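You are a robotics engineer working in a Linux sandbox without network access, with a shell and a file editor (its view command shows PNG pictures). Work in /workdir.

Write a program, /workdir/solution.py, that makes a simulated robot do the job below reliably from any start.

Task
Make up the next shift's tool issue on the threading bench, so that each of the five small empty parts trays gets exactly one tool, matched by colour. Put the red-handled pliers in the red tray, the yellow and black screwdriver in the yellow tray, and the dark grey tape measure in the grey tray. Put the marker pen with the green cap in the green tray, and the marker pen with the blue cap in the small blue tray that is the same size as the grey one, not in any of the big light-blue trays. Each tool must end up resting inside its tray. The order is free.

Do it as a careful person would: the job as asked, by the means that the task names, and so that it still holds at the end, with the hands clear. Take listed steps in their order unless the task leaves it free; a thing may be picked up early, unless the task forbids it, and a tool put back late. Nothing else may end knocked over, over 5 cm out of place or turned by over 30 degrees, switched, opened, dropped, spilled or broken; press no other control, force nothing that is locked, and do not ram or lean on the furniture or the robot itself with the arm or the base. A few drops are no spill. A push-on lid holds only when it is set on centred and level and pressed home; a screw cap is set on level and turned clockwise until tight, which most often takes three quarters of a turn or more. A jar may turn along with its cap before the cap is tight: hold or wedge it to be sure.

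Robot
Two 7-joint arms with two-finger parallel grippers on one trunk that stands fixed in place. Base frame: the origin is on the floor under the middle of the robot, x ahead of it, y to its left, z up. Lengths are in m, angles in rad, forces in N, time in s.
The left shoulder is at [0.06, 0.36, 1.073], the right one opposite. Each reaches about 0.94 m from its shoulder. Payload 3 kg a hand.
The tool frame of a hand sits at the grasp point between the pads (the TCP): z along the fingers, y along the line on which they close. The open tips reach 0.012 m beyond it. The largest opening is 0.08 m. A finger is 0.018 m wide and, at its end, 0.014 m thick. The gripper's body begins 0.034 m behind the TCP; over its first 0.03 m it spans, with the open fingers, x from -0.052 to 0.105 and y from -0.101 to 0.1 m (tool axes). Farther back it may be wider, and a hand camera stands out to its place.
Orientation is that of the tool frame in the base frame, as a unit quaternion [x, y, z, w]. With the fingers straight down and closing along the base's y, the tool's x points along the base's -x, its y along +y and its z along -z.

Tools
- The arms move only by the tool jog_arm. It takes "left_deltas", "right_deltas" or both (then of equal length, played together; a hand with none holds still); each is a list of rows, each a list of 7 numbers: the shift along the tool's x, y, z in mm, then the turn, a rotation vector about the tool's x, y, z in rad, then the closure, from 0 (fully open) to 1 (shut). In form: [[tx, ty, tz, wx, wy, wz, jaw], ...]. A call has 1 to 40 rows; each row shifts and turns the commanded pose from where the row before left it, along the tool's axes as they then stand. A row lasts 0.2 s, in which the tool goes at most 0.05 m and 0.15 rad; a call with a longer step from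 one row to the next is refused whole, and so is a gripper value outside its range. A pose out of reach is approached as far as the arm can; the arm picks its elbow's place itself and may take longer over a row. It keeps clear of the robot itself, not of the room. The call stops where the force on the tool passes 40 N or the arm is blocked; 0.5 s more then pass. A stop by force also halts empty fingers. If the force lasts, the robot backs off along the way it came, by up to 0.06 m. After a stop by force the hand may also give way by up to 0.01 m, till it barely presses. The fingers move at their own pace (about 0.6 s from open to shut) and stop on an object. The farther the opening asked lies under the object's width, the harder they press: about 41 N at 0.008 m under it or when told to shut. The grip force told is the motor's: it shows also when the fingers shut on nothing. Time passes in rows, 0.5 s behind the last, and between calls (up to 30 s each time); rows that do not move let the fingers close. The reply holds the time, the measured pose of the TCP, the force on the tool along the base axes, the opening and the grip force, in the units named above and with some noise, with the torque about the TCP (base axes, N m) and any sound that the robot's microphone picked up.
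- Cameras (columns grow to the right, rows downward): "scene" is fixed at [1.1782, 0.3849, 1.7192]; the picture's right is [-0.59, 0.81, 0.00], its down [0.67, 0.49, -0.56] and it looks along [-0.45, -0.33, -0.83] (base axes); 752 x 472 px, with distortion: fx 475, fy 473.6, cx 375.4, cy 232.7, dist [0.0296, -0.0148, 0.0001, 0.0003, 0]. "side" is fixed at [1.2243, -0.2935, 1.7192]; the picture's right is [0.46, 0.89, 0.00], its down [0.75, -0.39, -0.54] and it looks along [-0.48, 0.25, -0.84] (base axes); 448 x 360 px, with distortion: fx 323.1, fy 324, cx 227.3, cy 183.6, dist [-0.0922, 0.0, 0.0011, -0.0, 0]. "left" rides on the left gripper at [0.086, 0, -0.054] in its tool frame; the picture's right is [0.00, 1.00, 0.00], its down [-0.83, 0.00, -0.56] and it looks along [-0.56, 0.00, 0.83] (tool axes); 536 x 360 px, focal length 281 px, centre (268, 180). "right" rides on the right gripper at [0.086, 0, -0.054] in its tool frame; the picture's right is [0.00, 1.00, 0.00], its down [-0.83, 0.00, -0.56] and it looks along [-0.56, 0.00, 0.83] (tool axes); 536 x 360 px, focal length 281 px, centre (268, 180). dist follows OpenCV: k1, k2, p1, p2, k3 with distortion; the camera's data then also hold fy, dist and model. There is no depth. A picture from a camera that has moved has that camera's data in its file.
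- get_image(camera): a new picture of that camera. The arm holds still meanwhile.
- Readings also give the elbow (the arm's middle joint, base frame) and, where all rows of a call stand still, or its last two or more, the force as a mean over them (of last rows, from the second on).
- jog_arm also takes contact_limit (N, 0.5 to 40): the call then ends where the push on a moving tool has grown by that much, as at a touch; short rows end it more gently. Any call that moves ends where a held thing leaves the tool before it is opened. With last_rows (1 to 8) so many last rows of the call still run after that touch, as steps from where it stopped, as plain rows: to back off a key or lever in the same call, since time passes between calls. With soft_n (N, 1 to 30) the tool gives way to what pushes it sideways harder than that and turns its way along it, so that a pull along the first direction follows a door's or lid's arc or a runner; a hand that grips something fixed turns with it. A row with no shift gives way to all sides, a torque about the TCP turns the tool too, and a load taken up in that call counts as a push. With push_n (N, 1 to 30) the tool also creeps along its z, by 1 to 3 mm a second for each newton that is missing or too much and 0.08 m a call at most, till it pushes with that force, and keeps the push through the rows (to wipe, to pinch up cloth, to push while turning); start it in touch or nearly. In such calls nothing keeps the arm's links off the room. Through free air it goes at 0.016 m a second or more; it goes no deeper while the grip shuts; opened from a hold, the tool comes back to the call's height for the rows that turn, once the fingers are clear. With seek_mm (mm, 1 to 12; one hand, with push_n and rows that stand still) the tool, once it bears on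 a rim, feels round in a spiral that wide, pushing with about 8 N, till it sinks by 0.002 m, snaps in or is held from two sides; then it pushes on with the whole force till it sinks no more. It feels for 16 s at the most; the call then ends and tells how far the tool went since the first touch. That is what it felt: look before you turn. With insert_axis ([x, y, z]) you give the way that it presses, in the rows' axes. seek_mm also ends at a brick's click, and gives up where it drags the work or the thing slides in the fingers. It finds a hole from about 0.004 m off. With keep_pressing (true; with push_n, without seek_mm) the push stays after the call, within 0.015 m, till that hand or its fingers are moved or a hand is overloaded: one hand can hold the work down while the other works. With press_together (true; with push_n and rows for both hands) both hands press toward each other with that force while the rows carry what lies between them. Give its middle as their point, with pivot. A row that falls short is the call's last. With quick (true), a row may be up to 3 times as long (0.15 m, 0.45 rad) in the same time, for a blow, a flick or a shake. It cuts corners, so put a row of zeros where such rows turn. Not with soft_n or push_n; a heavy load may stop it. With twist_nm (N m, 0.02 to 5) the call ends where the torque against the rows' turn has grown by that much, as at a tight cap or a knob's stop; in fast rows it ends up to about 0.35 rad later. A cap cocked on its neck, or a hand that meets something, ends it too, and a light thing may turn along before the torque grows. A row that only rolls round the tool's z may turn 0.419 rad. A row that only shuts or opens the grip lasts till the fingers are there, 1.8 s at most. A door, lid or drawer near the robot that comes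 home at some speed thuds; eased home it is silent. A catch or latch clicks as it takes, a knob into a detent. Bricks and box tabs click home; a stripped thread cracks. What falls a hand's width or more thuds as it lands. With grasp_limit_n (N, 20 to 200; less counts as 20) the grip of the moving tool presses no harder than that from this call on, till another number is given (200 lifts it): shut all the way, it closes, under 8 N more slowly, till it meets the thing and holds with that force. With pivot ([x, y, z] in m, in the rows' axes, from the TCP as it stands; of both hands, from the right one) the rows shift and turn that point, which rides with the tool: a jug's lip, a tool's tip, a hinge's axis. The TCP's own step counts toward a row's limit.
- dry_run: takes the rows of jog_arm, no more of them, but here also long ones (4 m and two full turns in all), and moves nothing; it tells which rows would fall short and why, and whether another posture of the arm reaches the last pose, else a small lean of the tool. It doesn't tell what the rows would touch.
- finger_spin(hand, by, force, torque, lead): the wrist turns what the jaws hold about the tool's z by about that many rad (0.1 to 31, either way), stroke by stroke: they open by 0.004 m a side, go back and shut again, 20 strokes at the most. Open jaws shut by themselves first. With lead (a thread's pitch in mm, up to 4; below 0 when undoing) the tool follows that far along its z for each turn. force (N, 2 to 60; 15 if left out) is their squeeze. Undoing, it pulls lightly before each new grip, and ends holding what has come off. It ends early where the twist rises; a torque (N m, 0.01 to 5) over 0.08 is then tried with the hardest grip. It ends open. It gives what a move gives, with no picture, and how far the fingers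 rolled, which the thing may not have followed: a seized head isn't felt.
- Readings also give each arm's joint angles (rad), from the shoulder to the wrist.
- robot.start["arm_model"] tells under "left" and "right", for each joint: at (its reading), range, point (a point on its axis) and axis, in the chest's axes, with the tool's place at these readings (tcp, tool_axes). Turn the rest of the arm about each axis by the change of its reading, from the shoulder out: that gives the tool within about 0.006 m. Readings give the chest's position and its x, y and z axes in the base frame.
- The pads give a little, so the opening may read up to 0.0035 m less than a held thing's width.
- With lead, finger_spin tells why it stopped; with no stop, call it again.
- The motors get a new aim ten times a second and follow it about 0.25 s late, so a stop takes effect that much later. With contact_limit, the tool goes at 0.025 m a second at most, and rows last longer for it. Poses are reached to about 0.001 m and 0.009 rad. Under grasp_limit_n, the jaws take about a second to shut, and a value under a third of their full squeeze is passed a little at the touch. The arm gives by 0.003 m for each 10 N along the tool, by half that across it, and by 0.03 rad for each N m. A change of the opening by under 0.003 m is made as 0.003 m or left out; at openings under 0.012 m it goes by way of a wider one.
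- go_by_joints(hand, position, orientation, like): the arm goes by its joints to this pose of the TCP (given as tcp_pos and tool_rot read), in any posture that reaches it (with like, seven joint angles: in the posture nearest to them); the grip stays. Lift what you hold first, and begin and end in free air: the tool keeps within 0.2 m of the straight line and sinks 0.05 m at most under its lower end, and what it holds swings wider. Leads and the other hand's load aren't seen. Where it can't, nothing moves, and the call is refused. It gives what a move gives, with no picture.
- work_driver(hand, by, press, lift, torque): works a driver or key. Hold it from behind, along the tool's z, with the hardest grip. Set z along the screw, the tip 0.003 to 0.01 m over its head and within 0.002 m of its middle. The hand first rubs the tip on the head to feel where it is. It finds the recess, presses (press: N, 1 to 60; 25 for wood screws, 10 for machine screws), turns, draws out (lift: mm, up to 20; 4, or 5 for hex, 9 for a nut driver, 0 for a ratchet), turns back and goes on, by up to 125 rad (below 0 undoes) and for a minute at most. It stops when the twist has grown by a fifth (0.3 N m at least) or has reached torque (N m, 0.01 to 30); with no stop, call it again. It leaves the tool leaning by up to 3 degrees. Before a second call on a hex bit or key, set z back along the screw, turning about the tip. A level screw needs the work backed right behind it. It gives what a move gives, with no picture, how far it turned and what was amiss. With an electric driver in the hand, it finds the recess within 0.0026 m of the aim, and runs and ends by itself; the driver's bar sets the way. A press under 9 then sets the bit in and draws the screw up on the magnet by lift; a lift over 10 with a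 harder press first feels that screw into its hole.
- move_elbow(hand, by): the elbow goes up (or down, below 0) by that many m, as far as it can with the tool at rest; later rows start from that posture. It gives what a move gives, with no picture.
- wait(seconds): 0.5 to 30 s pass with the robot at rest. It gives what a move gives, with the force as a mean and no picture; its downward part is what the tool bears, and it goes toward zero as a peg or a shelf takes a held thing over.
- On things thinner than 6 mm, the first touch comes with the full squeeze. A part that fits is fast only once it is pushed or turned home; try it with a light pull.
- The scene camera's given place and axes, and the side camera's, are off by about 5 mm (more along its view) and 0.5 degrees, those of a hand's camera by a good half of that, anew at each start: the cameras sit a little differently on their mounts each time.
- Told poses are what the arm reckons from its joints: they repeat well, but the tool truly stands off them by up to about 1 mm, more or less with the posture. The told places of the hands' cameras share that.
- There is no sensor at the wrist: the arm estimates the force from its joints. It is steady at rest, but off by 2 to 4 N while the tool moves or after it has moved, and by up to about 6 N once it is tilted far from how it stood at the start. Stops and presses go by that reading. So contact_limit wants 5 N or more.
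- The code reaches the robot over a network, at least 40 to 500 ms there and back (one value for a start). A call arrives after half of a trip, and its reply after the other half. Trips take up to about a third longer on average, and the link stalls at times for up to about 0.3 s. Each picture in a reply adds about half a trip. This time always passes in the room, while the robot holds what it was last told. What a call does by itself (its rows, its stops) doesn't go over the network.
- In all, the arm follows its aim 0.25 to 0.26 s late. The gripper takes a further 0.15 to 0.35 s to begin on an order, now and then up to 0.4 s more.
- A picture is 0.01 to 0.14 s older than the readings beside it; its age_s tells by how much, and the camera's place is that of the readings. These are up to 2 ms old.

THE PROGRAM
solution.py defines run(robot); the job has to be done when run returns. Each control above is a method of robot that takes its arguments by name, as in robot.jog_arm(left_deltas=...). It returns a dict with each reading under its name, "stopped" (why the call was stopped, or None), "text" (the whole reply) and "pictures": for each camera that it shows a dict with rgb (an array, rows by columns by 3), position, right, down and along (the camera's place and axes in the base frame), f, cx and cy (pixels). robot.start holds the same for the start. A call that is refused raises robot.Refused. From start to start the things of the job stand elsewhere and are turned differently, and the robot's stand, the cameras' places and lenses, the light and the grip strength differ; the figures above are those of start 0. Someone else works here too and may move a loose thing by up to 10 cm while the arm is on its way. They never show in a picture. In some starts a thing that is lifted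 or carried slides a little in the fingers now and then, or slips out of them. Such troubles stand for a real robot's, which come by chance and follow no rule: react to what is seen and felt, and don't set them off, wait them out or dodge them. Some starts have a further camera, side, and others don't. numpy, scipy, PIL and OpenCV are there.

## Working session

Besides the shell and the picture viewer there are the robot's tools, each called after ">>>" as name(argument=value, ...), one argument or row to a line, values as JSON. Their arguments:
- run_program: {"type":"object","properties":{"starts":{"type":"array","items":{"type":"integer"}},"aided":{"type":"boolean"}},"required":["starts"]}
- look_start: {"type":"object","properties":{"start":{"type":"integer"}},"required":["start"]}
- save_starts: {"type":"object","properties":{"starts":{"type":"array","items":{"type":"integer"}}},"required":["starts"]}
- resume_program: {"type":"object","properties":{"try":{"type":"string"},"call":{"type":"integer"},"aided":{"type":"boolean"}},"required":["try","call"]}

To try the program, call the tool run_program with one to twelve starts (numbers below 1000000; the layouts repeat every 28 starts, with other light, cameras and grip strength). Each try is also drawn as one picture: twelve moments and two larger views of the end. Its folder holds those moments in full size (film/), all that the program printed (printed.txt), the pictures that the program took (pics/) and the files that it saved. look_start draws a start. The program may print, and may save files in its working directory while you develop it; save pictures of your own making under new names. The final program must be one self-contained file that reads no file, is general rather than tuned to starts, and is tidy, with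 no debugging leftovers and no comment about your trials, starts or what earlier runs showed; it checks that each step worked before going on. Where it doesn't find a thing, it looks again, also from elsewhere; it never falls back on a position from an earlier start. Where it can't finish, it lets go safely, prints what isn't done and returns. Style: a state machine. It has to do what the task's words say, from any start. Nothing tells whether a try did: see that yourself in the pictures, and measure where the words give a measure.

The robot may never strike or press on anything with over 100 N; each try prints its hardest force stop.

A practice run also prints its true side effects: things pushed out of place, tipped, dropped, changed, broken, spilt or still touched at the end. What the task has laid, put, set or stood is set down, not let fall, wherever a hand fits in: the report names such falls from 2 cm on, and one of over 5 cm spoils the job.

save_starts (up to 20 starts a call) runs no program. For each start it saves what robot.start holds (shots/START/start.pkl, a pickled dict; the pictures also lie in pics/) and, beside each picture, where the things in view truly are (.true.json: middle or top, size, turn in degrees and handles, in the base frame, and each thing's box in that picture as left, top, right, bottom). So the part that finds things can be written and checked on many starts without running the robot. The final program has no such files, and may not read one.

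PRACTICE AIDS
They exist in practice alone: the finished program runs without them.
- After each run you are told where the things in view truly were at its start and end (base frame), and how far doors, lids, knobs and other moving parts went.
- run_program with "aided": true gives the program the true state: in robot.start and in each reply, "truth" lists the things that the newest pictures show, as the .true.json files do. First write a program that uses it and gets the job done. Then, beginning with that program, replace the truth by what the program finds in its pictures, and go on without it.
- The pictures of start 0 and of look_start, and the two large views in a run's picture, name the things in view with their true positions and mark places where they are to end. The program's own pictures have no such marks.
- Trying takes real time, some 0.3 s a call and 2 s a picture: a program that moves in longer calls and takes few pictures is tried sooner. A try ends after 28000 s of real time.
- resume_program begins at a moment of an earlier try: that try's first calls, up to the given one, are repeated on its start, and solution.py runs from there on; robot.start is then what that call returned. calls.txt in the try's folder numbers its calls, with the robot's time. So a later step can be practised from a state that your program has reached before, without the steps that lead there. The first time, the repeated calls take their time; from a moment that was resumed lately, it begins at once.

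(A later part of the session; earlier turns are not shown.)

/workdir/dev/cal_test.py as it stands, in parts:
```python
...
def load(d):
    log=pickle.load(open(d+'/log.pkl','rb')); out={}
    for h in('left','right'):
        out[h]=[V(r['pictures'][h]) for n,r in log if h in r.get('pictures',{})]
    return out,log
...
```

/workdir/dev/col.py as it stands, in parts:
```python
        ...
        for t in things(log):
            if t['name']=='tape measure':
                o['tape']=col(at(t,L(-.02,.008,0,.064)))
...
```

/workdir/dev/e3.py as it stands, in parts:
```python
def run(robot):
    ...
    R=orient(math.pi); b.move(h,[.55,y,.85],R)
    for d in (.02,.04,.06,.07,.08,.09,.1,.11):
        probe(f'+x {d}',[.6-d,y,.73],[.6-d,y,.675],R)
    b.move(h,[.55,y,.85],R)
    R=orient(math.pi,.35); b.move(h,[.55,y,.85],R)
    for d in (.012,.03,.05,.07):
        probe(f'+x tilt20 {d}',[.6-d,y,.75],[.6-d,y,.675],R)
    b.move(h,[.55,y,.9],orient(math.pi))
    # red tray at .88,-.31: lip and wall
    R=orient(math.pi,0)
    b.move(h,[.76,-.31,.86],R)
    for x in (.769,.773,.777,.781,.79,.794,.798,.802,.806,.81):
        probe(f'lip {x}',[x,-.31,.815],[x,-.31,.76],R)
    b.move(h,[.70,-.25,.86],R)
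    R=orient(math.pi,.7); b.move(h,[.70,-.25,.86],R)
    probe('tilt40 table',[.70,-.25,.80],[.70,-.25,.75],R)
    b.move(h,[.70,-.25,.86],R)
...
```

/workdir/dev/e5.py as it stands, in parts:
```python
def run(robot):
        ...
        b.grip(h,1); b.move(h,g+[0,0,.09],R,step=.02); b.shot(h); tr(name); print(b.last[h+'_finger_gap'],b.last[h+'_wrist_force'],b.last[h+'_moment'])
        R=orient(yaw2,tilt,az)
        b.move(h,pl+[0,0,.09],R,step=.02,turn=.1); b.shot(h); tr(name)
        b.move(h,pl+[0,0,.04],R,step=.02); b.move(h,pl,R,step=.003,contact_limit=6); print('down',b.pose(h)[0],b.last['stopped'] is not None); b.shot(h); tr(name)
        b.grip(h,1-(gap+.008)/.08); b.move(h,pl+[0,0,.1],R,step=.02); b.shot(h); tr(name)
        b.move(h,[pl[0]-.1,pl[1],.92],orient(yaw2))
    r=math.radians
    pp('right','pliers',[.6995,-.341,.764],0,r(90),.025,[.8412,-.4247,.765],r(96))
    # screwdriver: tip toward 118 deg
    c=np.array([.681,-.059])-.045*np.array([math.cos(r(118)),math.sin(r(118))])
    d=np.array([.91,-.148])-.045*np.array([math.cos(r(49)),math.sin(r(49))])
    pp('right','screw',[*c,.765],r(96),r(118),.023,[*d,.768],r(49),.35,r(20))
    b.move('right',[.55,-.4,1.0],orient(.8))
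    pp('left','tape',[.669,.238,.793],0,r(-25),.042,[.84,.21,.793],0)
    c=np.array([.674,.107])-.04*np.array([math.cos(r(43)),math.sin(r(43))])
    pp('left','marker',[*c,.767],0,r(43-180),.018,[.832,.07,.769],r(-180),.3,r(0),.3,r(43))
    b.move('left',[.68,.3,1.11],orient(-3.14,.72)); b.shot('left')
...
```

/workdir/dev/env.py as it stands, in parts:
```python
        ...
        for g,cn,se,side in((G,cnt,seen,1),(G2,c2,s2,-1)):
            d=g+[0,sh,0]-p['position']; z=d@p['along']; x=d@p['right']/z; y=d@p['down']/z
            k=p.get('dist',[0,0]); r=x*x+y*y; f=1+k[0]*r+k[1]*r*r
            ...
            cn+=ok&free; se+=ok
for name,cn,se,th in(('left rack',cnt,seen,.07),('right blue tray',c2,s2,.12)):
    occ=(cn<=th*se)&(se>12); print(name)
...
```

View /workdir/v/a.png

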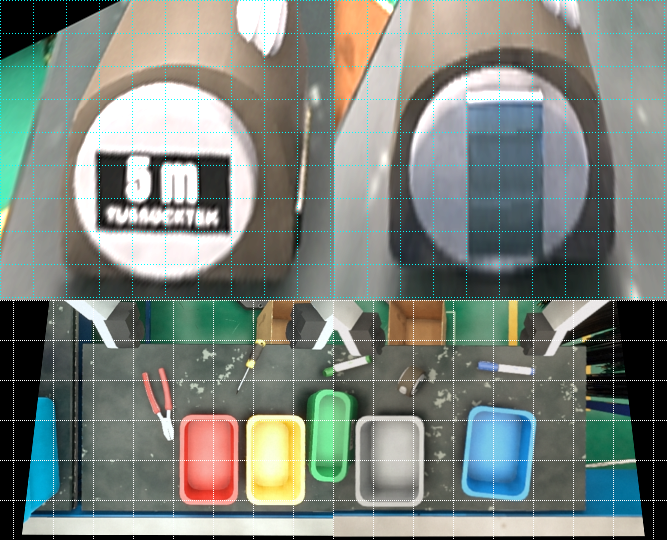

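```bash
cd /workdir/dev; cat > p1_base.py <<'E'
"""Lays five hand tools into the parts trays of their colours.

The hand cameras are first calibrated on the texture of the bench. Trays and tools are then
found by matching simple solid models to the pictures. For each tool a grip and a set-down are
planned together, against the arm's reach and a height map of the bench, and carried out with a
fresh look before each descent. The state machine is the class Job at the end of the file.
"""
import math
from dataclasses import dataclass
from enum import Enum, auto

import cv2
import numpy as np
from scipy.optimize import least_squares
from scipy.spatial.transform import Rotation

BENCH_HEIGHT = 0.75        # first guess; the calibration measures it
AREA_X = (0.585, 1.04)     # the part of the room that is searched
AREA_Y = (-0.74, 0.74)


# ---------------------------------------------------------------- rigid motions

def frame(position=(0.0, 0.0, 0.0), yaw=0.0, pitch=0.0, roll=0.0):
    """4 x 4 poses from positions and angles, which broadcast against each other."""
    values = np.stack(np.broadcast_arrays(*np.moveaxis(np.asarray(position, float), -1, 0),
                                          yaw, pitch, roll), -1)
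    poses = np.zeros(values.shape[:-1] + (4, 4))
    turns = Rotation.from_euler("ZYX", values[..., 3:].reshape(-1, 3)).as_matrix()
    poses[..., :3, :3] = turns.reshape(values.shape[:-1] + (3, 3))
    poses[..., :3, 3] = values[..., :3]
    poses[..., 3, 3] = 1.0
    return poses


def motion(step):
    """The pose of a shift and a rotation vector, given as six numbers."""
    pose = frame(step[:3])
    pose[:3, :3] = Rotation.from_rotvec(step[3:6]).as_matrix()
    return pose


def step_between(start, end):
    """The shift and rotation vector, in the axes of start, that lead to end."""
    change = np.linalg.inv(start) @ end
    return np.r_[change[:3, 3], Rotation.from_matrix(change[:3, :3]).as_rotvec()]


def placed(pose, points):
    return points @ np.swapaxes(pose[..., :3, :3], -1, -2) + pose[..., None, :3, 3]


def raised(pose, height):
    result = pose.copy()
    result[..., 2, 3] += height
    return result


def heading(pose):
    return np.arctan2(pose[..., 1, 0], pose[..., 0, 0])


def apart(first, second):
    return np.linalg.norm(first[..., :3, 3] - second[..., :3, 3], axis=-1)


def wrapped(angle):
    return (angle + math.pi) % (2 * math.pi) - math.pi


def ramp(value, zero, one):
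    return np.clip((value - zero) / (one - zero), 0, 1)


def lattice(xs, ys, zs):
    return np.stack(np.meshgrid(xs, ys, zs, indexing="ij"), -1)


DOWN = frame(pitch=math.pi)    # fingers straight down, camera on the robot's side


# ---------------------------------------------------------------- models of the things

def rod(*stations, height=None):
    """Corner points of a round bar through (x, y, radius) stations."""
    angles = np.linspace(0, 2 * math.pi, 16, endpoint=False)
    return np.array([(x, y + r * math.cos(a), (height or r) * math.sin(a))
                     for x, y, r in stations for a in angles])


def slab(outline, *heights):
    return np.array([(x, y, z) for x, y in outline for z in heights])


def arc(radius, start=0.0, end=2 * math.pi, count=24):
    angles = np.linspace(start, end, count)
    return radius * np.c_[np.cos(angles), np.sin(angles)]


def rounded_box(half, radius):
    signs = ((1, 1), (-1, 1), (-1, -1), (1, -1))
    return np.vstack([(np.asarray(half) - radius) * sign
                      + arc(radius, i * math.pi / 2, (i + 1) * math.pi / 2, 5)
                      for i, sign in enumerate(signs)])


class Shape:
    """A thing as convex parts, each a material and its corner points; x runs along the thing.

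    rest is the height of the origin over the support, face that of the surface seen from above.
    """

    def __init__(self, parts, rest, face, symmetric=False):
        self.parts, self.rest, self.face, self.symmetric = parts, rest, face, symmetric
        self.points = np.vstack([points for _, points in parts])


class ToolShape(Shape):
    """grips lists (place along x, width, cost); bite is how far under the origin the fingertips
    reach at best and at least; poise is the cost of setting the thing down aslant."""

    def __init__(self, parts, rest, face, grips, bite, poise=0.0, symmetric=False):
        super().__init__(parts, rest, face, symmetric)
        self.grips, self.bite, self.poise = np.array(grips), bite, poise
        self.outline = cv2.convexHull(self.points[:, :2].astype(np.float32))[:, 0].astype(float)
        cells = np.round(self.points / 0.005).astype(int)
        self.skin = self.points[np.unique(cells, axis=0, return_index=True)[1]]


class TrayShape(Shape):
    FLOOR = 0.004     # thickness of the floor
    FLARE = 0.004     # how far a wall leans out from the floor to the rim
    CORNER = 0.02

    def __init__(self, colour, half, height):
        self.half, self.height = np.array(half), height
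        self.floor = self.half - 0.008
        self.mouth = slab(rounded_box(self.floor + self.FLARE, 0.024), height)
        lip = slab(rounded_box(self.half + 0.005, 0.024), height - 0.009, height)
        body = np.vstack([slab(rounded_box(self.half - 0.004, 0.022), 0.0),
                          slab(rounded_box(self.half, 0.022), height - 0.009)])
        super().__init__([(colour, body), (colour, lip), ("plain", self.mouth)],
                         0.0, height, symmetric=True)

    def room(self, points):
        """Distance of points (in the tray's axes) from the floor's edge, below 0 outside."""
        over = np.abs(points[..., :2]) - (self.floor - self.CORNER)
        return (self.CORNER - np.linalg.norm(np.maximum(over, 0), axis=-1)
                - np.minimum(over.max(-1), 0))


def pliers():
    parts = [("steel", slab([(x, side * y) for side in (1, -1) for x, y in
                             ((0.032, 0.009), (0.037, 0.012), (0.071, 0.012), (0.0865, 0.006))],
                            -0.005, 0.005))]
    for side in (1, -1):
        line = [(x, side * y, r) for x, y, r in (
            (-0.0865, 0.0205, 0.0055), (-0.055, 0.0215, 0.0065), (-0.025, 0.0195, 0.0066),
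            (0.0, 0.0155, 0.0068), (0.0145, 0.0125, 0.0078))]
        parts += [("red", rod(*line[i:i + 2])) for i in range(len(line) - 1)]
        parts.append(("steel", rod((0.0145, side * 0.012, 0.0053), (0.034, side * 0.005, 0.0053))))
    return ToolShape(parts, 0.008, 0.009, grips=[(0.042, 0.024, 0.0), (0.052, 0.024, 1.5)],
                     bite=(0.007, 0.001), poise=2.0)


def screwdriver():
    parts = [("yellow", rod((-0.0715, 0, 0.006), (-0.066, 0, 0.0112), (-0.057, 0, 0.0115))),
             ("dark", rod((-0.057, 0, 0.0115), (-0.035, 0, 0.011), (-0.016, 0, 0.0092))),
             ("yellow", rod((-0.016, 0, 0.0092), (-0.002, 0, 0.0095), (0.002, 0, 0.007))),
             ("plain", rod((0.002, 0, 0.002), (0.066, 0, 0.002), (0.0715, 0, 0.001)))]
    grips = [(-0.058, 0.023, 1.0), (-0.048, 0.023, 0.3), (-0.038, 0.022, 0.0),
             (-0.026, 0.021, 0.3), (-0.012, 0.019, 1.0)]
    return ToolShape(parts, 0.011, 0.012, grips, bite=(0.009, 0.003), poise=2.0)


def marker(colour):
    parts = [(colour, rod((-0.0675, 0, 0.0075), (-0.0595, 0, 0.008))),
             ("white", rod((-0.0595, 0, 0.0082), (0.0185, 0, 0.0082))),
             (colour, rod((0.0205, 0, 0.0092), (0.064, 0, 0.0088), (0.0675, 0, 0.007)))]
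    grips = [(-0.052, 0.017, 1.6), (-0.04, 0.017, 0.8), (-0.025, 0.017, 0.3), (-0.01, 0.017, 0.0),
             (0.005, 0.017, 0.0), (0.035, 0.019, 1.0), (0.052, 0.019, 2.0)]
    return ToolShape(parts, 0.009, 0.010, grips, bite=(0.008, 0.003), poise=2.0)


def tape_measure():
    """The tape measure standing on its flat edge, and lying on its side."""
    arch = np.vstack([arc(0.0335, -math.pi / 2, math.pi / 2, 16),
                      [(-0.029, 0.0335), (-0.033, 0.029), (-0.033, -0.029), (-0.029, -0.0335)]])
    parts = [("brown", slab(arch, -0.016, 0.016))]
    parts += [("disc", slab(arc(0.0265), side * 0.016, side * 0.0185)) for side in (1, -1)]
    on_edge = [(material, points[:, [1, 2, 0]]) for material, points in parts]
    return [ToolShape(on_edge, 0.033, 0.052, [(0.0, 0.033, 0.0)], (0.0, -0.018), 400.0, True),
            ToolShape(parts, 0.0175, 0.033, [(-0.006, 0.067, 0.0)], (0.008, -0.006), 10.0)]


TRAYS = {"red tray": TrayShape("red", (0.095, 0.06), 0.04),
         "yellow tray": TrayShape("yellow", (0.095, 0.06), 0.04),
         "green tray": TrayShape("green", (0.095, 0.07), 0.05),
         "grey tray": TrayShape("grey", (0.095, 0.07), 0.05),
         "blue tray": TrayShape("blue", (0.095, 0.07), 0.05)}
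TOOLS = {"tape measure": tape_measure(), "blue marker": [marker("blue")],
         "green marker": [marker("green")], "screwdriver": [screwdriver()], "pliers": [pliers()]}
TRAY_OF = {"tape measure": "grey tray", "blue marker": "blue tray", "green marker": "green tray",
           "screwdriver": "yellow tray", "pliers": "red tray"}


@dataclass
class Thing:
    """A model at a pose, with how well its colours and edges agree with the pictures (0 to 1)."""
    shape: Shape
    pose: np.ndarray
    colour: float = 0.0
    edges: float = 0.0

    @property
    def merit(self):
        return self.colour + self.edges

    @property
    def credible(self):
        return self.colour > 0.45 and self.edges > 0.5 and self.merit > 1.15

    def room_in(self, tray):
        """How far the whole outline keeps from the edge of a tray's floor."""
        points = placed(np.linalg.inv(tray.pose) @ self.pose, slab(self.shape.outline, 0.0))
        return tray.shape.room(points).min()


# ---------------------------------------------------------------- the gripper's solid

FINGER_PROFILE = ((0.012, 0.014), (-0.005, 0.014), (-0.015, 0.0205), (-0.025, 0.025),
                  (-0.034, 0.0265))    # (z, thickness)
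PALM = np.vstack([block.reshape(-1, 3) for block in (
    lattice(np.linspace(-0.02, 0.02, 5), np.linspace(-0.1, 0.1, 23), [-0.0345]),
    lattice([-0.052, -0.042, -0.032, 0.032], np.linspace(-0.1, 0.1, 23), [-0.045]),
    lattice(np.linspace(0.035, 0.105, 9), np.linspace(-0.025, 0.025, 6), [-0.05]))])
FINGER = np.array([(x, share * thickness, z) for z, thickness in FINGER_PROFILE
                   for share in (0.0, 0.5, 1.0) for x in (-0.0095, 0.0, 0.0095)])
MAX_OPENING = 0.08


def finger_points(opening, side):
    return (FINGER + np.multiply.outer(opening, [[0.0, 0.5, 0.0]])) * (1, side, 1)


def hand_points(opening):
    """Points on the underside of the hand in the tool's axes, for one opening or an array."""
    palm = np.broadcast_to(PALM, np.shape(opening) + PALM.shape)
    return np.concatenate([finger_points(opening, 1), finger_points(opening, -1), palm], -2)


E
cat > p2_vision.py <<'E'
# ---------------------------------------------------------------- pictures

def convex(pixels):
    return cv2.convexHull(np.clip(pixels, -4000, 4000).astype(np.float32))[:, 0]


def fill(image, polygon, value):
    cv2.fillConvexPoly(image, np.round(polygon * 16).astype(np.int32), value, cv2.LINE_8, 4)


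def disc(radius):
    return cv2.getStructuringElement(cv2.MORPH_ELLIPSE, (2 * radius + 1,) * 2)


def sample(image, pixels):
    return cv2.remap(image, pixels.astype(np.float32), None, cv2.INTER_LINEAR)


def material_maps(image):
    """How much each pixel of a white-balanced picture looks like each material."""
    hue, saturation, value = cv2.split(cv2.cvtColor(image, cv2.COLOR_RGB2HSV))
    chroma = saturation * value
    red, green, blue = cv2.split(np.log(cv2.GaussianBlur(image, (0, 0), 1.0) + 8))

    def tint(centre, half):
        return ramp(np.abs((hue - centre + 180) % 360 - 180), half + 12, half)

    vivid = ramp(saturation, 0.15, 0.27) * ramp(chroma, 12, 24)
    neutral = ramp(saturation, 0.28, 0.14)
    maps = {
        "red": tint(0, 13) * vivid,
        "green": tint(130, 32) * vivid,
        "blue": tint(212, 30) * vivid,
        "yellow": tint(55, 15) * np.maximum(ramp(chroma, 45, 70),
                                            ramp(chroma, 10, 25) * ramp(value, 180, 220)),
        "brown": (ramp(red - blue, 0.06, 0.14) * ramp(red - green, 0.02, 0.07)
                  * ramp(saturation, 0.6, 0.45) * ramp(value, 205, 165)),
        "white": neutral * ramp(value, 100, 170),
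        "grey": neutral * ramp(value, 85, 155),
        "steel": ramp(saturation, 0.36, 0.2),
        "dark": ramp(value, 190, 135) * ramp(saturation, 0.65, 0.45),
    }
    maps["disc"] = neutral * (1 - maps["brown"])
    return {name: likeness.astype(np.float32) for name, likeness in maps.items()}


class View:
    """A picture as a pinhole camera sees it; clear marks the pixels that show the room."""

    def __init__(self, picture, bench, gains=None):
        self.focal = np.array([picture["f"], picture.get("fy", picture["f"])])
        self.centre = np.array([picture["cx"], picture["cy"]]) - 0.5
        axes = np.array([picture["right"], picture["down"], picture["along"]]).T
        self.told = frame(picture["position"])
        self.told[:3, :3] = Rotation.from_matrix(axes).as_matrix()
        self.pose = self.told
        image = np.ascontiguousarray(picture["rgb"])
        if "dist" in picture:
            lens = np.diag([*self.focal, 1.0])
            lens[:2, 2] = self.centre
            image = cv2.undistort(image, lens, np.array(picture["dist"], float))
        image = cv2.GaussianBlur(image.astype(np.float32), (0, 0), 0.7)
        self.clear = np.pad(np.ones(np.subtract(image.shape[:2], 4), np.float32), 2)
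        self.gains = self.white_balance(image, bench) if gains is None else gains
        self.image = image * self.gains
        self.materials = material_maps(self.image)

    def white_balance(self, image, bench):
        """Channel gains that make the bench top neutral."""
        spots = lattice(np.arange(0.63, 1.0, 0.01), np.arange(-0.55, 0.55, 0.01), [bench])[:, :, 0]
        colours = sample(image, self.project(spots)).reshape(-1, 3)
        top = colours.max(1)
        dull = colours[(top > 25) & (top < 170) & (np.ptp(colours, axis=1) < 0.25 * top)]
        if len(dull) < 50:
            return np.ones(3, np.float32)
        return (1 / np.median(dull / dull.mean(1, keepdims=True), axis=0)).astype(np.float32)

    def correct(self, mount):
        self.pose = self.told @ motion(mount)

    def local(self, points):
        return (points - self.pose[:3, 3]) @ self.pose[:3, :3]

    def project(self, points):
        local = self.local(points)
        return local[..., :2] / np.maximum(local[..., 2:], 0.01) * self.focal + self.centre

    def ground(self, pixels, height):
        """Where the rays of these pixels meet a level plane."""
        rays = np.c_[(pixels - self.centre) / self.focal, np.ones(len(pixels))]
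        rays = rays @ self.pose[:3, :3].T
        return self.pose[:3, 3] + rays * ((height - self.pose[2, 3]) / rays[:, 2:])

    def hide(self, points):
        """Marks the pixels behind a convex solid as not clear."""
        covered = np.zeros(self.clear.shape, np.uint8)
        fill(covered, convex(self.project(points)), 1)
        self.clear = self.clear * (1 - cv2.dilate(covered, disc(4)))

    def hide_fingers(self, tool, opening):
        for side in (1, -1):
            points = finger_points(opening, side)
            self.hide(placed(tool, points[FINGER[:, 2] > -0.006]))
            self.hide(placed(tool, points[FINGER[:, 2] < 0] * (1.25, 1, 1)))

    def silhouettes(self, shape, pose):
        """(material, corner points, their pixels) round each part, from the farthest part on."""
        found = []
        for material, points in shape.parts:
            world = placed(pose, points)
            pixels = self.project(world)
            if self.local(world)[:, 2].min() > 0.01:
                ring = cv2.convexHull(pixels.astype(np.float32), returnPoints=False)[:, 0]
                distance = np.linalg.norm(world.mean(0) - self.pose[:3, 3])
                found.append((distance, material, points[ring], pixels[ring]))
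        return [entry[1:] for entry in sorted(found, key=lambda entry: -entry[0])]


def without_tray_walls(view, trays, rims=True):
    """A mask of the view's clear pixels less the outsides of the trays."""
    mask = view.clear.copy()
    for tray in trays:
        walls = np.zeros(mask.shape, np.uint8)
        fill(walls, convex(view.project(placed(tray.pose, tray.shape.points))), 1)
        fill(walls, convex(view.project(placed(tray.pose, tray.shape.mouth))), 0)
        mask[walls > 0] = 0
    return mask


# ---------------------------------------------------------------- camera calibration

PATCH = 12    # half the side of a matched patch, in mm


def bench_texture(view, grid):
    """The bench top as seen from straight above, without shading, and where that is usable."""
    pixels = view.project(grid)
    image = sample(view.image, pixels)
    usable = (sample(view.clear, pixels) > 0.9) & (np.ptp(image, axis=2) < 0.25 * image.max(2) + 8)
    grey = np.log(image.mean(2) + 10)
    texture = cv2.GaussianBlur(grey, (0, 0), 1.0) - cv2.GaussianBlur(grey, (0, 0), 6)
    return texture, cv2.erode(usable.astype(np.uint8), np.ones((2 * PATCH + 1,) * 2, np.uint8))


def matching_spots(first, second, reach):
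    """Rows of (row, column, row shift, column shift) of patches found in both textures."""
    border = PATCH + reach
    shared = np.pad((first[1] & second[1])[border:-border, border:-border], border)
    corners = cv2.goodFeaturesToTrack(first[0], 60, 0.003, PATCH, mask=shared, blockSize=7)
    spots = []
    for column, row in [] if corners is None else corners[:, 0].astype(int):
        patch, window = (texture[row - half:row + half + 1, column - half:column + half + 1]
                         for texture, half in ((first[0], PATCH), (second[0], border)))
        match = cv2.matchTemplate(window, patch, cv2.TM_CCOEFF_NORMED)
        _, peak, _, (u, v) = cv2.minMaxLoc(match)
        if peak > 0.8 and 0 < u < 2 * reach and 0 < v < 2 * reach:
            fine = [0.5 * (a - b) / min(a + b - 2 * peak, -1e-6) for a, b in
                    (match[[v - 1, v + 1], u], match[v, [u - 1, u + 1]])]
            spots.append((row, column, v - reach + fine[0], u - reach + fine[1]))
    return np.array(spots).reshape(-1, 4)


def calibrate(views, side):
    """The error of a hand camera's mount and the bench's height that make its views agree.

    Returns None where the views share too little of the bench.
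    """
    unknown = np.r_[np.zeros(6), BENCH_HEIGHT]
    xs, ys = np.arange(0.615, 1.0, 0.001), np.arange(-0.3, 0.3, 0.001) + 0.3 * side
    pairs = []

    def misfit(values):
        for view in views:
            view.correct(values)
        gaps = [(a.ground(in_a, values[6]) - b.ground(in_b, values[6]))[:, :2].ravel() / 0.0007
                for a, in_a, b, in_b in pairs]
        return np.concatenate([values[:3] / 0.003, values[3:6] / 0.006, *gaps])

    for reach, loss in ((16, "soft_l1"), (5, "cauchy")):
        misfit(unknown)
        grid = lattice(xs, ys, [unknown[6]])[:, :, 0]
        textures = [bench_texture(view, grid) for view in views]
        pairs = []
        for i, j in zip(*np.triu_indices(len(views), 1)):
            spots = matching_spots(textures[i], textures[j], reach)
            here = grid[spots[:, 0].astype(int), spots[:, 1].astype(int)]
            there = here + np.c_[spots[:, 2:] * 0.001, np.zeros(len(spots))]
            pairs.append((views[i], views[i].project(here), views[j], views[j].project(there)))
        if sum(len(pair[1]) for pair in pairs) < 40:
            return None
        unknown = least_squares(misfit, unknown, loss=loss, x_scale=0.003).x
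    return (unknown[:6], unknown[6]) if np.median(np.abs(misfit(unknown))) < 1.5 else None


def bench_end(view, side, bench):
    """The y of the bench's end on one side: the first edge that crosses its whole depth."""
    ys = side * np.arange(0.5, 0.74, 0.002)
    grid = lattice(np.arange(0.64, 1.0, 0.005), ys, [bench])[:, :, 0]
    image = np.log(sample(view.image, view.project(grid)) + 20)
    steps = np.percentile(np.abs(image[:, 3:] - image[:, :-3]).max(2), 35, axis=0)
    return ys[1 + np.argmax(steps > 0.5 * steps.max())]


# ---------------------------------------------------------------- finding things

CELL = 0.003        # size of a cell of the top-down search
ON_BENCH = np.array([0.02, 0.02, 0.0003, 0.002, 0.002, 0.2])     # freedom of a pose in a fit
LEANING = np.array([0.02, 0.02, 0.005, 0.15, 0.08, 0.2])
IN_HAND = np.array([0.006, 0.001, 0.0015, 0.03, 0.12, 0.03])


def colour_agreement(shape, pose, views):
    """How well each part shows its material, and its surroundings don't."""
    sums = {}
    for view in views:
        labels = np.zeros(view.clear.shape, np.uint8)
        names = list(view.materials)
        for material, _, pixels in view.silhouettes(shape, pose):
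            if material in names:
                fill(labels, pixels, names.index(material) + 1)
        width = 0.005 * view.focal[0] / max(apart(pose, view.pose), 0.1)
        border = cv2.dilate(labels, np.ones((2 * round(width) + 1,) * 2, np.uint8)) * (labels == 0)
        for label in np.unique(labels[labels > 0]):
            likeness = view.materials[names[label - 1]]
            zones = [(zone == label) & (view.clear > 0) for zone in (labels, border)]
            total = np.array([(likeness[zone].sum(), zone.sum()) for zone in zones])
            sums[label] = sums.get(label, 0) + total
    rates = [((inner[0] / inner[1] - 0.5 * outer[0] / max(outer[1], 1)), inner[1] ** 0.25)
             for inner, outer in sums.values() if inner[1] > 10]
    return float(np.average(*np.transpose(rates)[:1], weights=np.transpose(rates)[1])) if rates else 0.0


def outline_samples(shape, pose, view):
    """Points along the model's visible edges: (in the model, outward normals, materials)."""
    parts = view.silhouettes(shape, pose)
    sides = []
    for _, _, pixels in parts:
        along = np.roll(pixels, -1, 0) - pixels
        length = np.maximum(np.linalg.norm(along, axis=1), 1e-6)
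        sides.append((length, np.c_[along[:, 1], -along[:, 0]] / length[:, None]))
    spacing = max(3.0, sum(min(length.sum(), 3000) for length, _ in sides) / 500)
    found = [(np.zeros((0, 3)), np.zeros((0, 2)), np.zeros(0, str))]
    for i, ((material, points, _), (length, normals)) in enumerate(zip(parts, sides)):
        ends = np.cumsum(length)
        marks = np.arange(spacing / 2, ends[-1], max(spacing, ends[-1] / 600))
        k = np.searchsorted(ends, marks)
        share = ((ends[k] - marks) / length[k])[:, None]
        spots = points[k] * share + np.roll(points, -1, 0)[k] * (1 - share)
        pixels = view.project(placed(pose, spots))
        keep = np.ones(len(k), bool)
        if not len(k):
            continue
        for j, (other, _, corners) in enumerate(parts):
            if j > i or (j < i and other == material):
                beyond = (pixels + normals[k])[:, None] - corners
                keep &= (beyond * sides[j][1]).sum(2).max(1) > 0
        keep &= sample(view.clear, pixels[None])[0] > 0.9
        found.append((spots[keep], normals[k][keep], np.full(keep.sum(), material)))
    return [np.concatenate(column) for column in zip(*found)]


def edge_profiles(shape, pose, view, offsets):
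    """Across each outline sample, the contrast at these pixel offsets, the same weighted by the
    materials on both sides, and how the sample moves across the edge with the pose."""
    points, normals, materials = outline_samples(shape, pose, view)
    if not len(points):
        return np.zeros((0, len(offsets))), np.zeros((0, len(offsets))), np.zeros((0, 6))
    pixels = view.project(placed(pose, points))

    def across(image, shift, rows=slice(None)):
        return sample(image, pixels[rows, None] + (offsets + shift)[:, None] * normals[rows, None])

    inner, outer = across(view.image, -1), across(view.image, 1)
    contrast = np.linalg.norm(inner - outer, axis=2) / ((inner + outer).mean(2) / 2 + 60)
    contrast *= np.minimum(across(view.clear, -2), across(view.clear, 2))
    strength = contrast.copy()
    for material in set(materials) & set(view.materials):
        rows, likeness = materials == material, view.materials[material]
        strength[rows] *= ((0.3 + 0.7 * across(likeness, -2.5, rows))
                           * (1 - 0.4 * across(likeness, 2.5, rows)))
    slopes = [((view.project(placed(pose @ motion(1e-4 * unit), points)) - pixels) * normals).sum(1)
              for unit in np.eye(6)]
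    return contrast, strength, np.transpose(slopes) / 1e-4


def fit(shape, guess, views, freedom=ON_BENCH, reaches=(10, 5, 3), pivot=(0.0, 0.0, 0.0)):
    """Moves a model from a guess until its outline lies on the edges in the views.

    freedom tells how far it is likely to shift along and turn about its axes, at the pivot.
    """
    lever = np.eye(6)
    lever[:3, 3:] = np.cross(np.eye(3), pivot)
    pose, weight = guess, lever.T @ np.diag(freedom ** -2.0) @ lever
    weight = np.linalg.inv(lever @ np.diag(freedom ** 2) @ lever.T)
    for reach in (*reaches, None):
        offsets = np.arange(-1.5, 1.6, 0.5) if reach is None else np.arange(-reach, reach + 0.1, 0.5)
        contrast, strength, slopes = (np.concatenate(column) for column in zip(
            *[edge_profiles(shape, pose, view, offsets) for view in views]))
        if len(slopes) < 25:
            return Thing(shape, pose)
        if reach is None:
            edges = ramp(contrast.max(1), 0.04, 0.1).mean()
            return Thing(shape, pose, colour_agreement(shape, pose, views), float(edges))
        so_far, step = step_between(guess, pose), np.zeros(6)
        for blur in np.linspace(0.7, 0.35, 8) * reach:
            miss = offsets - (slopes @ step)[:, None]
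            pull = strength ** 3 * np.exp(-0.5 * (miss / blur) ** 2)
            target = (pull @ offsets) / (pull.sum(1) + 1e-12)
            trust = pull.max(1) / (pull.max(1) + 0.08 ** 3)
            trust *= 30 / len(trust) / (blur ** 2 + (target - slopes @ step) ** 2)
            step = np.linalg.solve(slopes.T @ (trust[:, None] * slopes) + weight,
                                   slopes.T @ (trust * target) - weight @ so_far)
        pose = pose @ motion(step)


def top_view_kernels(shape, yaw):
    """For each material, the weights that rate a place by colour_agreement from straight above."""
    half = math.ceil(np.linalg.norm(shape.points[:, :2], axis=1).max() / CELL) + 3
    labels = np.zeros((2 * half + 1,) * 2, np.uint8)
    names = sorted({material for material, _ in shape.parts} - {"plain", "disc"})
    for material, points in sorted(shape.parts, key=lambda part: part[1][:, 2].max()):
        if material != "plain":
            label = names.index(material) + 1 if material in names else 255
            cells = placed(frame(yaw=yaw), points * (1, 0.85, 1))[:, 1::-1] / CELL + half
            fill(labels, convex(cells), label)
    border = cv2.dilate(labels * (labels < 255), disc(2)) * (labels == 0)
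    kernels = {}
    for label, name in enumerate(names, 1):
        inner, outer = labels == label, border == label
        kernels[name] = (inner / inner.sum() - 0.5 * outer / outer.sum()).astype(np.float32)
    return kernels


def likely_poses(shape, views, bench, trays=(), count=5):
    """The level poses at which the colours seen from above best suit a model."""
    grid = lattice(np.arange(*AREA_X, CELL), np.arange(*AREA_Y, CELL), [bench + shape.face])[:, :, 0]
    seen = []
    for view in views:
        pixels = view.project(grid)
        seen.append((view, pixels, sample(without_tray_walls(view, trays), pixels)))
    cover = np.maximum(sum(mask for _, _, mask in seen), 1e-3)
    maps = {name: sum(sample(view.materials[name], pixels) * mask for view, pixels, mask in seen)
            / cover for name in top_view_kernels(shape, 0.0)}
    yaws = np.radians(np.arange(0, 180 if shape.symmetric else 360, 6))
    scores = np.array([np.mean([cv2.filter2D(maps[name], -1, kernel, borderType=cv2.BORDER_CONSTANT)
                                for name, kernel in top_view_kernels(shape, yaw).items()], axis=0)
                       for yaw in yaws])
    poses = []
    while len(poses) < count and scores.max() > 0.3:
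        turn, row, column = np.unravel_index(scores.argmax(), scores.shape)
        poses.append(frame((*grid[row, column, :2], bench + shape.rest), yaws[turn]))
        scores[np.arange(turn - 4, turn + 5) % len(yaws),
               max(row - 8, 0):row + 9, max(column - 8, 0):column + 9] = 0
    return poses


def best_of(things):
    best = max(things, key=lambda thing: thing.merit * thing.credible, default=None)
    return best if best and best.credible else None


def find_tray(shape, views, bench):
    return best_of([fit(shape, pose, views) for pose in likely_poses(shape, views, bench, count=3)])


def find_tool(shapes, views, bench, trays):
    return best_of([fit(shape, pose, views) for shape in shapes
                    for pose in likely_poses(shape, views, bench, trays)])


E
cat > t_vis.py <<'E'
import pickle,glob,sys,time
exec(open('p1_base.py').read()+open('p2_vision.py').read())
np.set_printoptions(precision=4,suppress=True,linewidth=160)
def toolpose(r,h):
    T=frame(r[h+'_tcp_pos']); T[:3,:3]=Rotation.from_quat(r[h+'_tool_rot']).as_matrix(); return T
def truth(log):
    T={}
    for n,r in log:
        for t in r.get('truth',[]): T[(t['name'],round(t['centre'][0],2),round(t['centre'][1],2))]=t
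    return list(T.values())
def err(name,th,T):
    key={'tray':'parts tray','measure':'tape measure','marker':'marker pen','screwdriver':'cross screwdriver','pliers':'pliers'}[name.split()[-1]]
    c=[t for t in T if t['name']==key]
    if not c: return None
    t=min(c,key=lambda t:np.linalg.norm(np.array(t['centre'][:2])-th.pose[:2,3]))
    P=frame(t['centre'],math.radians(t['yaw']))
    if key=='pliers': P=P@frame((0,.0075,0))
    d=(np.linalg.inv(P)@th.pose)[:3,3]*1000; a=wrapped(heading(th.pose)-heading(P))
    if th.shape.symmetric: a=wrapped(2*a)/2
    return np.array([d[0],d[1],math.degrees(a)])
def views_of(d):
    log=pickle.load(open(d+'/log.pkl','rb')); out={}
    for h,s in(('left',1),('right',-1)):
        vs=[];last=None;g=None
        for n,r in log:
            if h+'_tcp_pos' in r: last=r
            if h in r.get('pictures',{}):
                v=View(r['pictures'][h],.75,g); g=v.gains; v.hide_fingers(toolpose(last,h),last[h+'_finger_gap']); vs.append(v)
        out[h]=vs,calibrate(vs,s)
    return out,log
if __name__=='__main__':
  for d in sorted(glob.glob('../runs/00[67]_*')):
    o,log=views_of(d); T=truth(log); k=-1 if '007' in d else -2
    vs=[o[h][0][k] for h in o]; bench=np.mean([o[h][1][1] for h in o]); t=time.time()
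    s=f"{d[-2:]} z{bench:.4f} ends {bench_end(vs[0],1,bench):.3f} {bench_end(vs[1],-1,bench):.3f}"; trays=[]
    for n,sh in list(TRAYS.items())+list(TOOLS.items()):
        if n in TRAYS: c=[fit(sh,p,vs) for p in likely_poses(sh,vs,bench,count=3)]
        else: c=[fit(x,p,vs) for x in sh for p in likely_poses(x,vs,bench,trays)]
        c.sort(key=lambda x:-x.merit); th=c[0] if c else None
        if th is None: s+=f' |{n[:3]} NONE'; continue
        if n in TRAYS: trays.append(th)
        e=err(n,th,T); oth=[x.merit for x in c if apart(x.pose,th.pose)>.02 or x.shape is not th.shape]
        s+=f" |{n[:2]} {th.colour*100:.0f}/{th.edges*100:.0f}({max(oth,default=0)*100:.0f}) "+(','.join(f'{x:.0f}' for x in e) if e is not None else '?')+('' if th.credible else '!!')
    print(s,round(time.time()-t))
E
python3 t_vis.py
```

```text
t2 z0.7499 ends 0.680 -0.572 |re 69/99(0) -1,-1,-0 |ye 83/93(0) 1,-1,-0 |gr 84/91(139) 0,-2,-1 |gr 74/91(110) 1,-1,-0 |bl 78/90(108) 1,-1,-0 |ta 60/100(120) -0,-0,-1 |bl 90/100(142) 1,1,-0 |gr 84/100(114) 0,1,-0 |sc 53/100(121) -3,-0,-1 |pl 73/100(125) 2,1,0 3
22 z0.7496 ends 0.578 -0.672 |re 79/100(0) -1,-2,-0 |ye 92/100(0) 1,-2,-0 |gr 74/82(151) 0,9,-0 |gr 68/90(0) -1,-1,0 |bl 80/100(131) 0,-1,0 |ta 66/95(140) -0,-1,2 |bl 88/100(120) -0,1,-1 |gr 83/100(144) -0,1,-1 |sc 65/96(133) -2,-2,-1 |pl 67/100(140) -0,-1,-1 3
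28 z0.7496 ends 0.630 -0.620 |re 76/100(0) -2,0,0 |ye 73/86(0) -1,-0,-0 |gr 73/81(150) 1,-10,-0 |gr 72/93(108) -0,-0,-0 |bl 80/100(100) -0,0,0 |ta 60/88(108) -0,-2,2 |bl 85/100(126) -1,1,-1 |gr 88/100(157) -0,0,-1 |sc 64/100(139) -2,-1,-1 |pl 68/100(129) 0,0,0 3
29 z0.7497 ends 0.628 -0.620 |re 80/100(0) -1,-1,0 |ye 83/85(0) -1,1,0 |gr 84/99(137) -1,1,0 |gr 54/88(125) -1,1,0 |bl 87/100(0) -2,-0,-0 |ta 63/95(123) -0,-13,-5 |bl 89/100(132) -2,1,-1 |gr 80/100(131) 0,1,-0 |sc 61/98(123) -1,0,-1 |pl 56/78(119) -48,-2,-179 3
31 z0.7494 ends 0.630 -0.624 |re 70/100(0) -1,-0,-0 |ye 78/78(0) 3,2,-0 |gr 77/96(133) 1,-3,-0 |gr 73/88(141) -0,-2,-0 |bl 80/100(117) -1,-0,0 |ta 55/100(118) -0,0,-3 |bl 91/100(128) 1,1,0 |gr 81/100(112) -2,1,1 |sc 59/99(141) -3,1,-0 |pl 68/100(137) 0,2,0 3
33 z0.7494 ends 0.680 -0.572 |re 81/100(0) 1,1,0 |ye 87/91(0) 1,-1,-0 |gr 89/99(142) 0,-1,-0 |gr 89/94(0) 0,-0,-0 |bl 77/100(108) 1,-0,-0 |ta 64/97(117) -1,1,1 |bl 89/100(111) -2,1,-0 |gr 82/100(156) -2,0,1 |sc 56/100(119) -1,2,2 |pl 70/100(109) 2,-1,-0 3
34 z0.7494 ends 0.580 -0.672 |re 79/100(0) 0,-1,-0 |ye 95/99(0) 1,1,0 |gr 76/84(131) -1,-8,2 |gr 78/99(0) -1,-0,-0 |bl 81/100(78) -0,-1,0 |ta 45/72(102) 297,67,4 |bl 85/100(109) -0,2,-2 |gr 81/100(140) 0,3,1 |sc 56/100(125) -3,1,0 |pl 68/100(123) 2,0,-0 3
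36 z0.7493 ends 0.630 -0.622 |re 79/100(0) -2,1,-0 |ye 86/87(0) 1,1,0 |gr 77/100(127) 1,1,0 |gr 62/87(133) 2,-0,0 |bl 82/100(123) 0,-2,0 |ta 66/99(123) -0,-1,-1 |bl 91/100(132) -2,2,0 |gr 88/100(149) 0,1,0 |sc 63/100(133) -1,-0,-1 |pl 70/100(127) 2,0,0 3
37 z0.7503 ends 0.628 -0.622 |re 81/100(0) -1,1,0 |ye 83/88(0) 1,1,-0 |gr 76/100(139) 1,1,0 |gr 72/87(0) 1,-1,0 |bl 80/100(0) -1,-1,-0 |ta 69/94(119) -1,-1,-2 |bl 87/100(106) 0,1,-0 |gr 90/100(148) 1,3,-0 |sc 67/100(140) -1,-0,-1 |pl 68/100(132) 3,-1,-0 3
39 z0.7503 ends 0.580 -0.672 |re 78/100(0) 1,0,-1 |ye 67/99(0) 1,1,0 |gr 74/81(140) 0,10,-0 |gr 82/90(0) 0,-0,0 |bl 84/100(70) -1,-0,0 |ta 64/98(128) -2,-1,2 |bl 78/100(120) -1,2,-0 |gr 83/100(134) -0,2,0 |sc 51/100(131) -3,0,1 |pl 69/100(135) 0,0,-0 3
44 z0.7494 ends 0.628 -0.620 |re 71/100(0) -2,-1,-0 |ye 86/89(0) -1,-1,-0 |gr 84/99(133) -1,-1,-0 |gr 74/88(111) -0,-0,-0 |bl 77/100(0) 0,-0,-0 |ta 62/100(124) -1,-6,-3 |bl 86/100(119) -0,1,-1 |gr 81/100(111) -0,2,-0 |sc 62/100(138) -1,-1,0 |pl 67/100(133) 3,2,-0 3
45 z0.7498 ends 0.680 -0.570 |re 73/100(142) 0,-0,0 |ye 89/92(0) -1,-1,0 |gr 88/100(137) 1,1,0 |gr 80/89(0) 0,1,0 |bl 75/100(135) -0,-1,1 |ta 47/66(113) 208,-91,74!! |bl 84/100(119) -1,0,-0 |gr 88/100(145) -1,2,0 |sc 66/100(139) -2,-0,-2 |pl 69/100(128) 2,0,0 3
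49 z0.7496 ends 0.630 -0.622 |re 86/100(0) 2,0,-0 |ye 92/93(0) 2,-0,-0 |gr 90/100(134) -1,-0,-0 |gr 81/100(133) -0,0,0 |bl 83/100(127) 0,0,0 |ta 58/97(128) -1,1,-1 |bl 89/100(121) 1,1,-0 |gr 86/100(141) 0,0,-0 |sc 63/100(138) -1,-2,-1 |pl 70/100(133) 2,-1,-0 3
53 z0.7498 ends 0.630 -0.616 |re 83/100(0) -2,-5,0 |ye 87/91(0) -3,-0,-0 |gr 83/94(132) -1,4,-0 |gr 76/85(0) -0,2,-0 |bl 85/100(0) 0,-1,0 |ta 65/92(106) -1,-1,-1 |bl 89/100(124) 0,1,-0 |gr 74/100(135) -2,-0,-1 |sc 65/99(123) -2,1,-0 |pl 66/100(133) 5,3,-1 3
```

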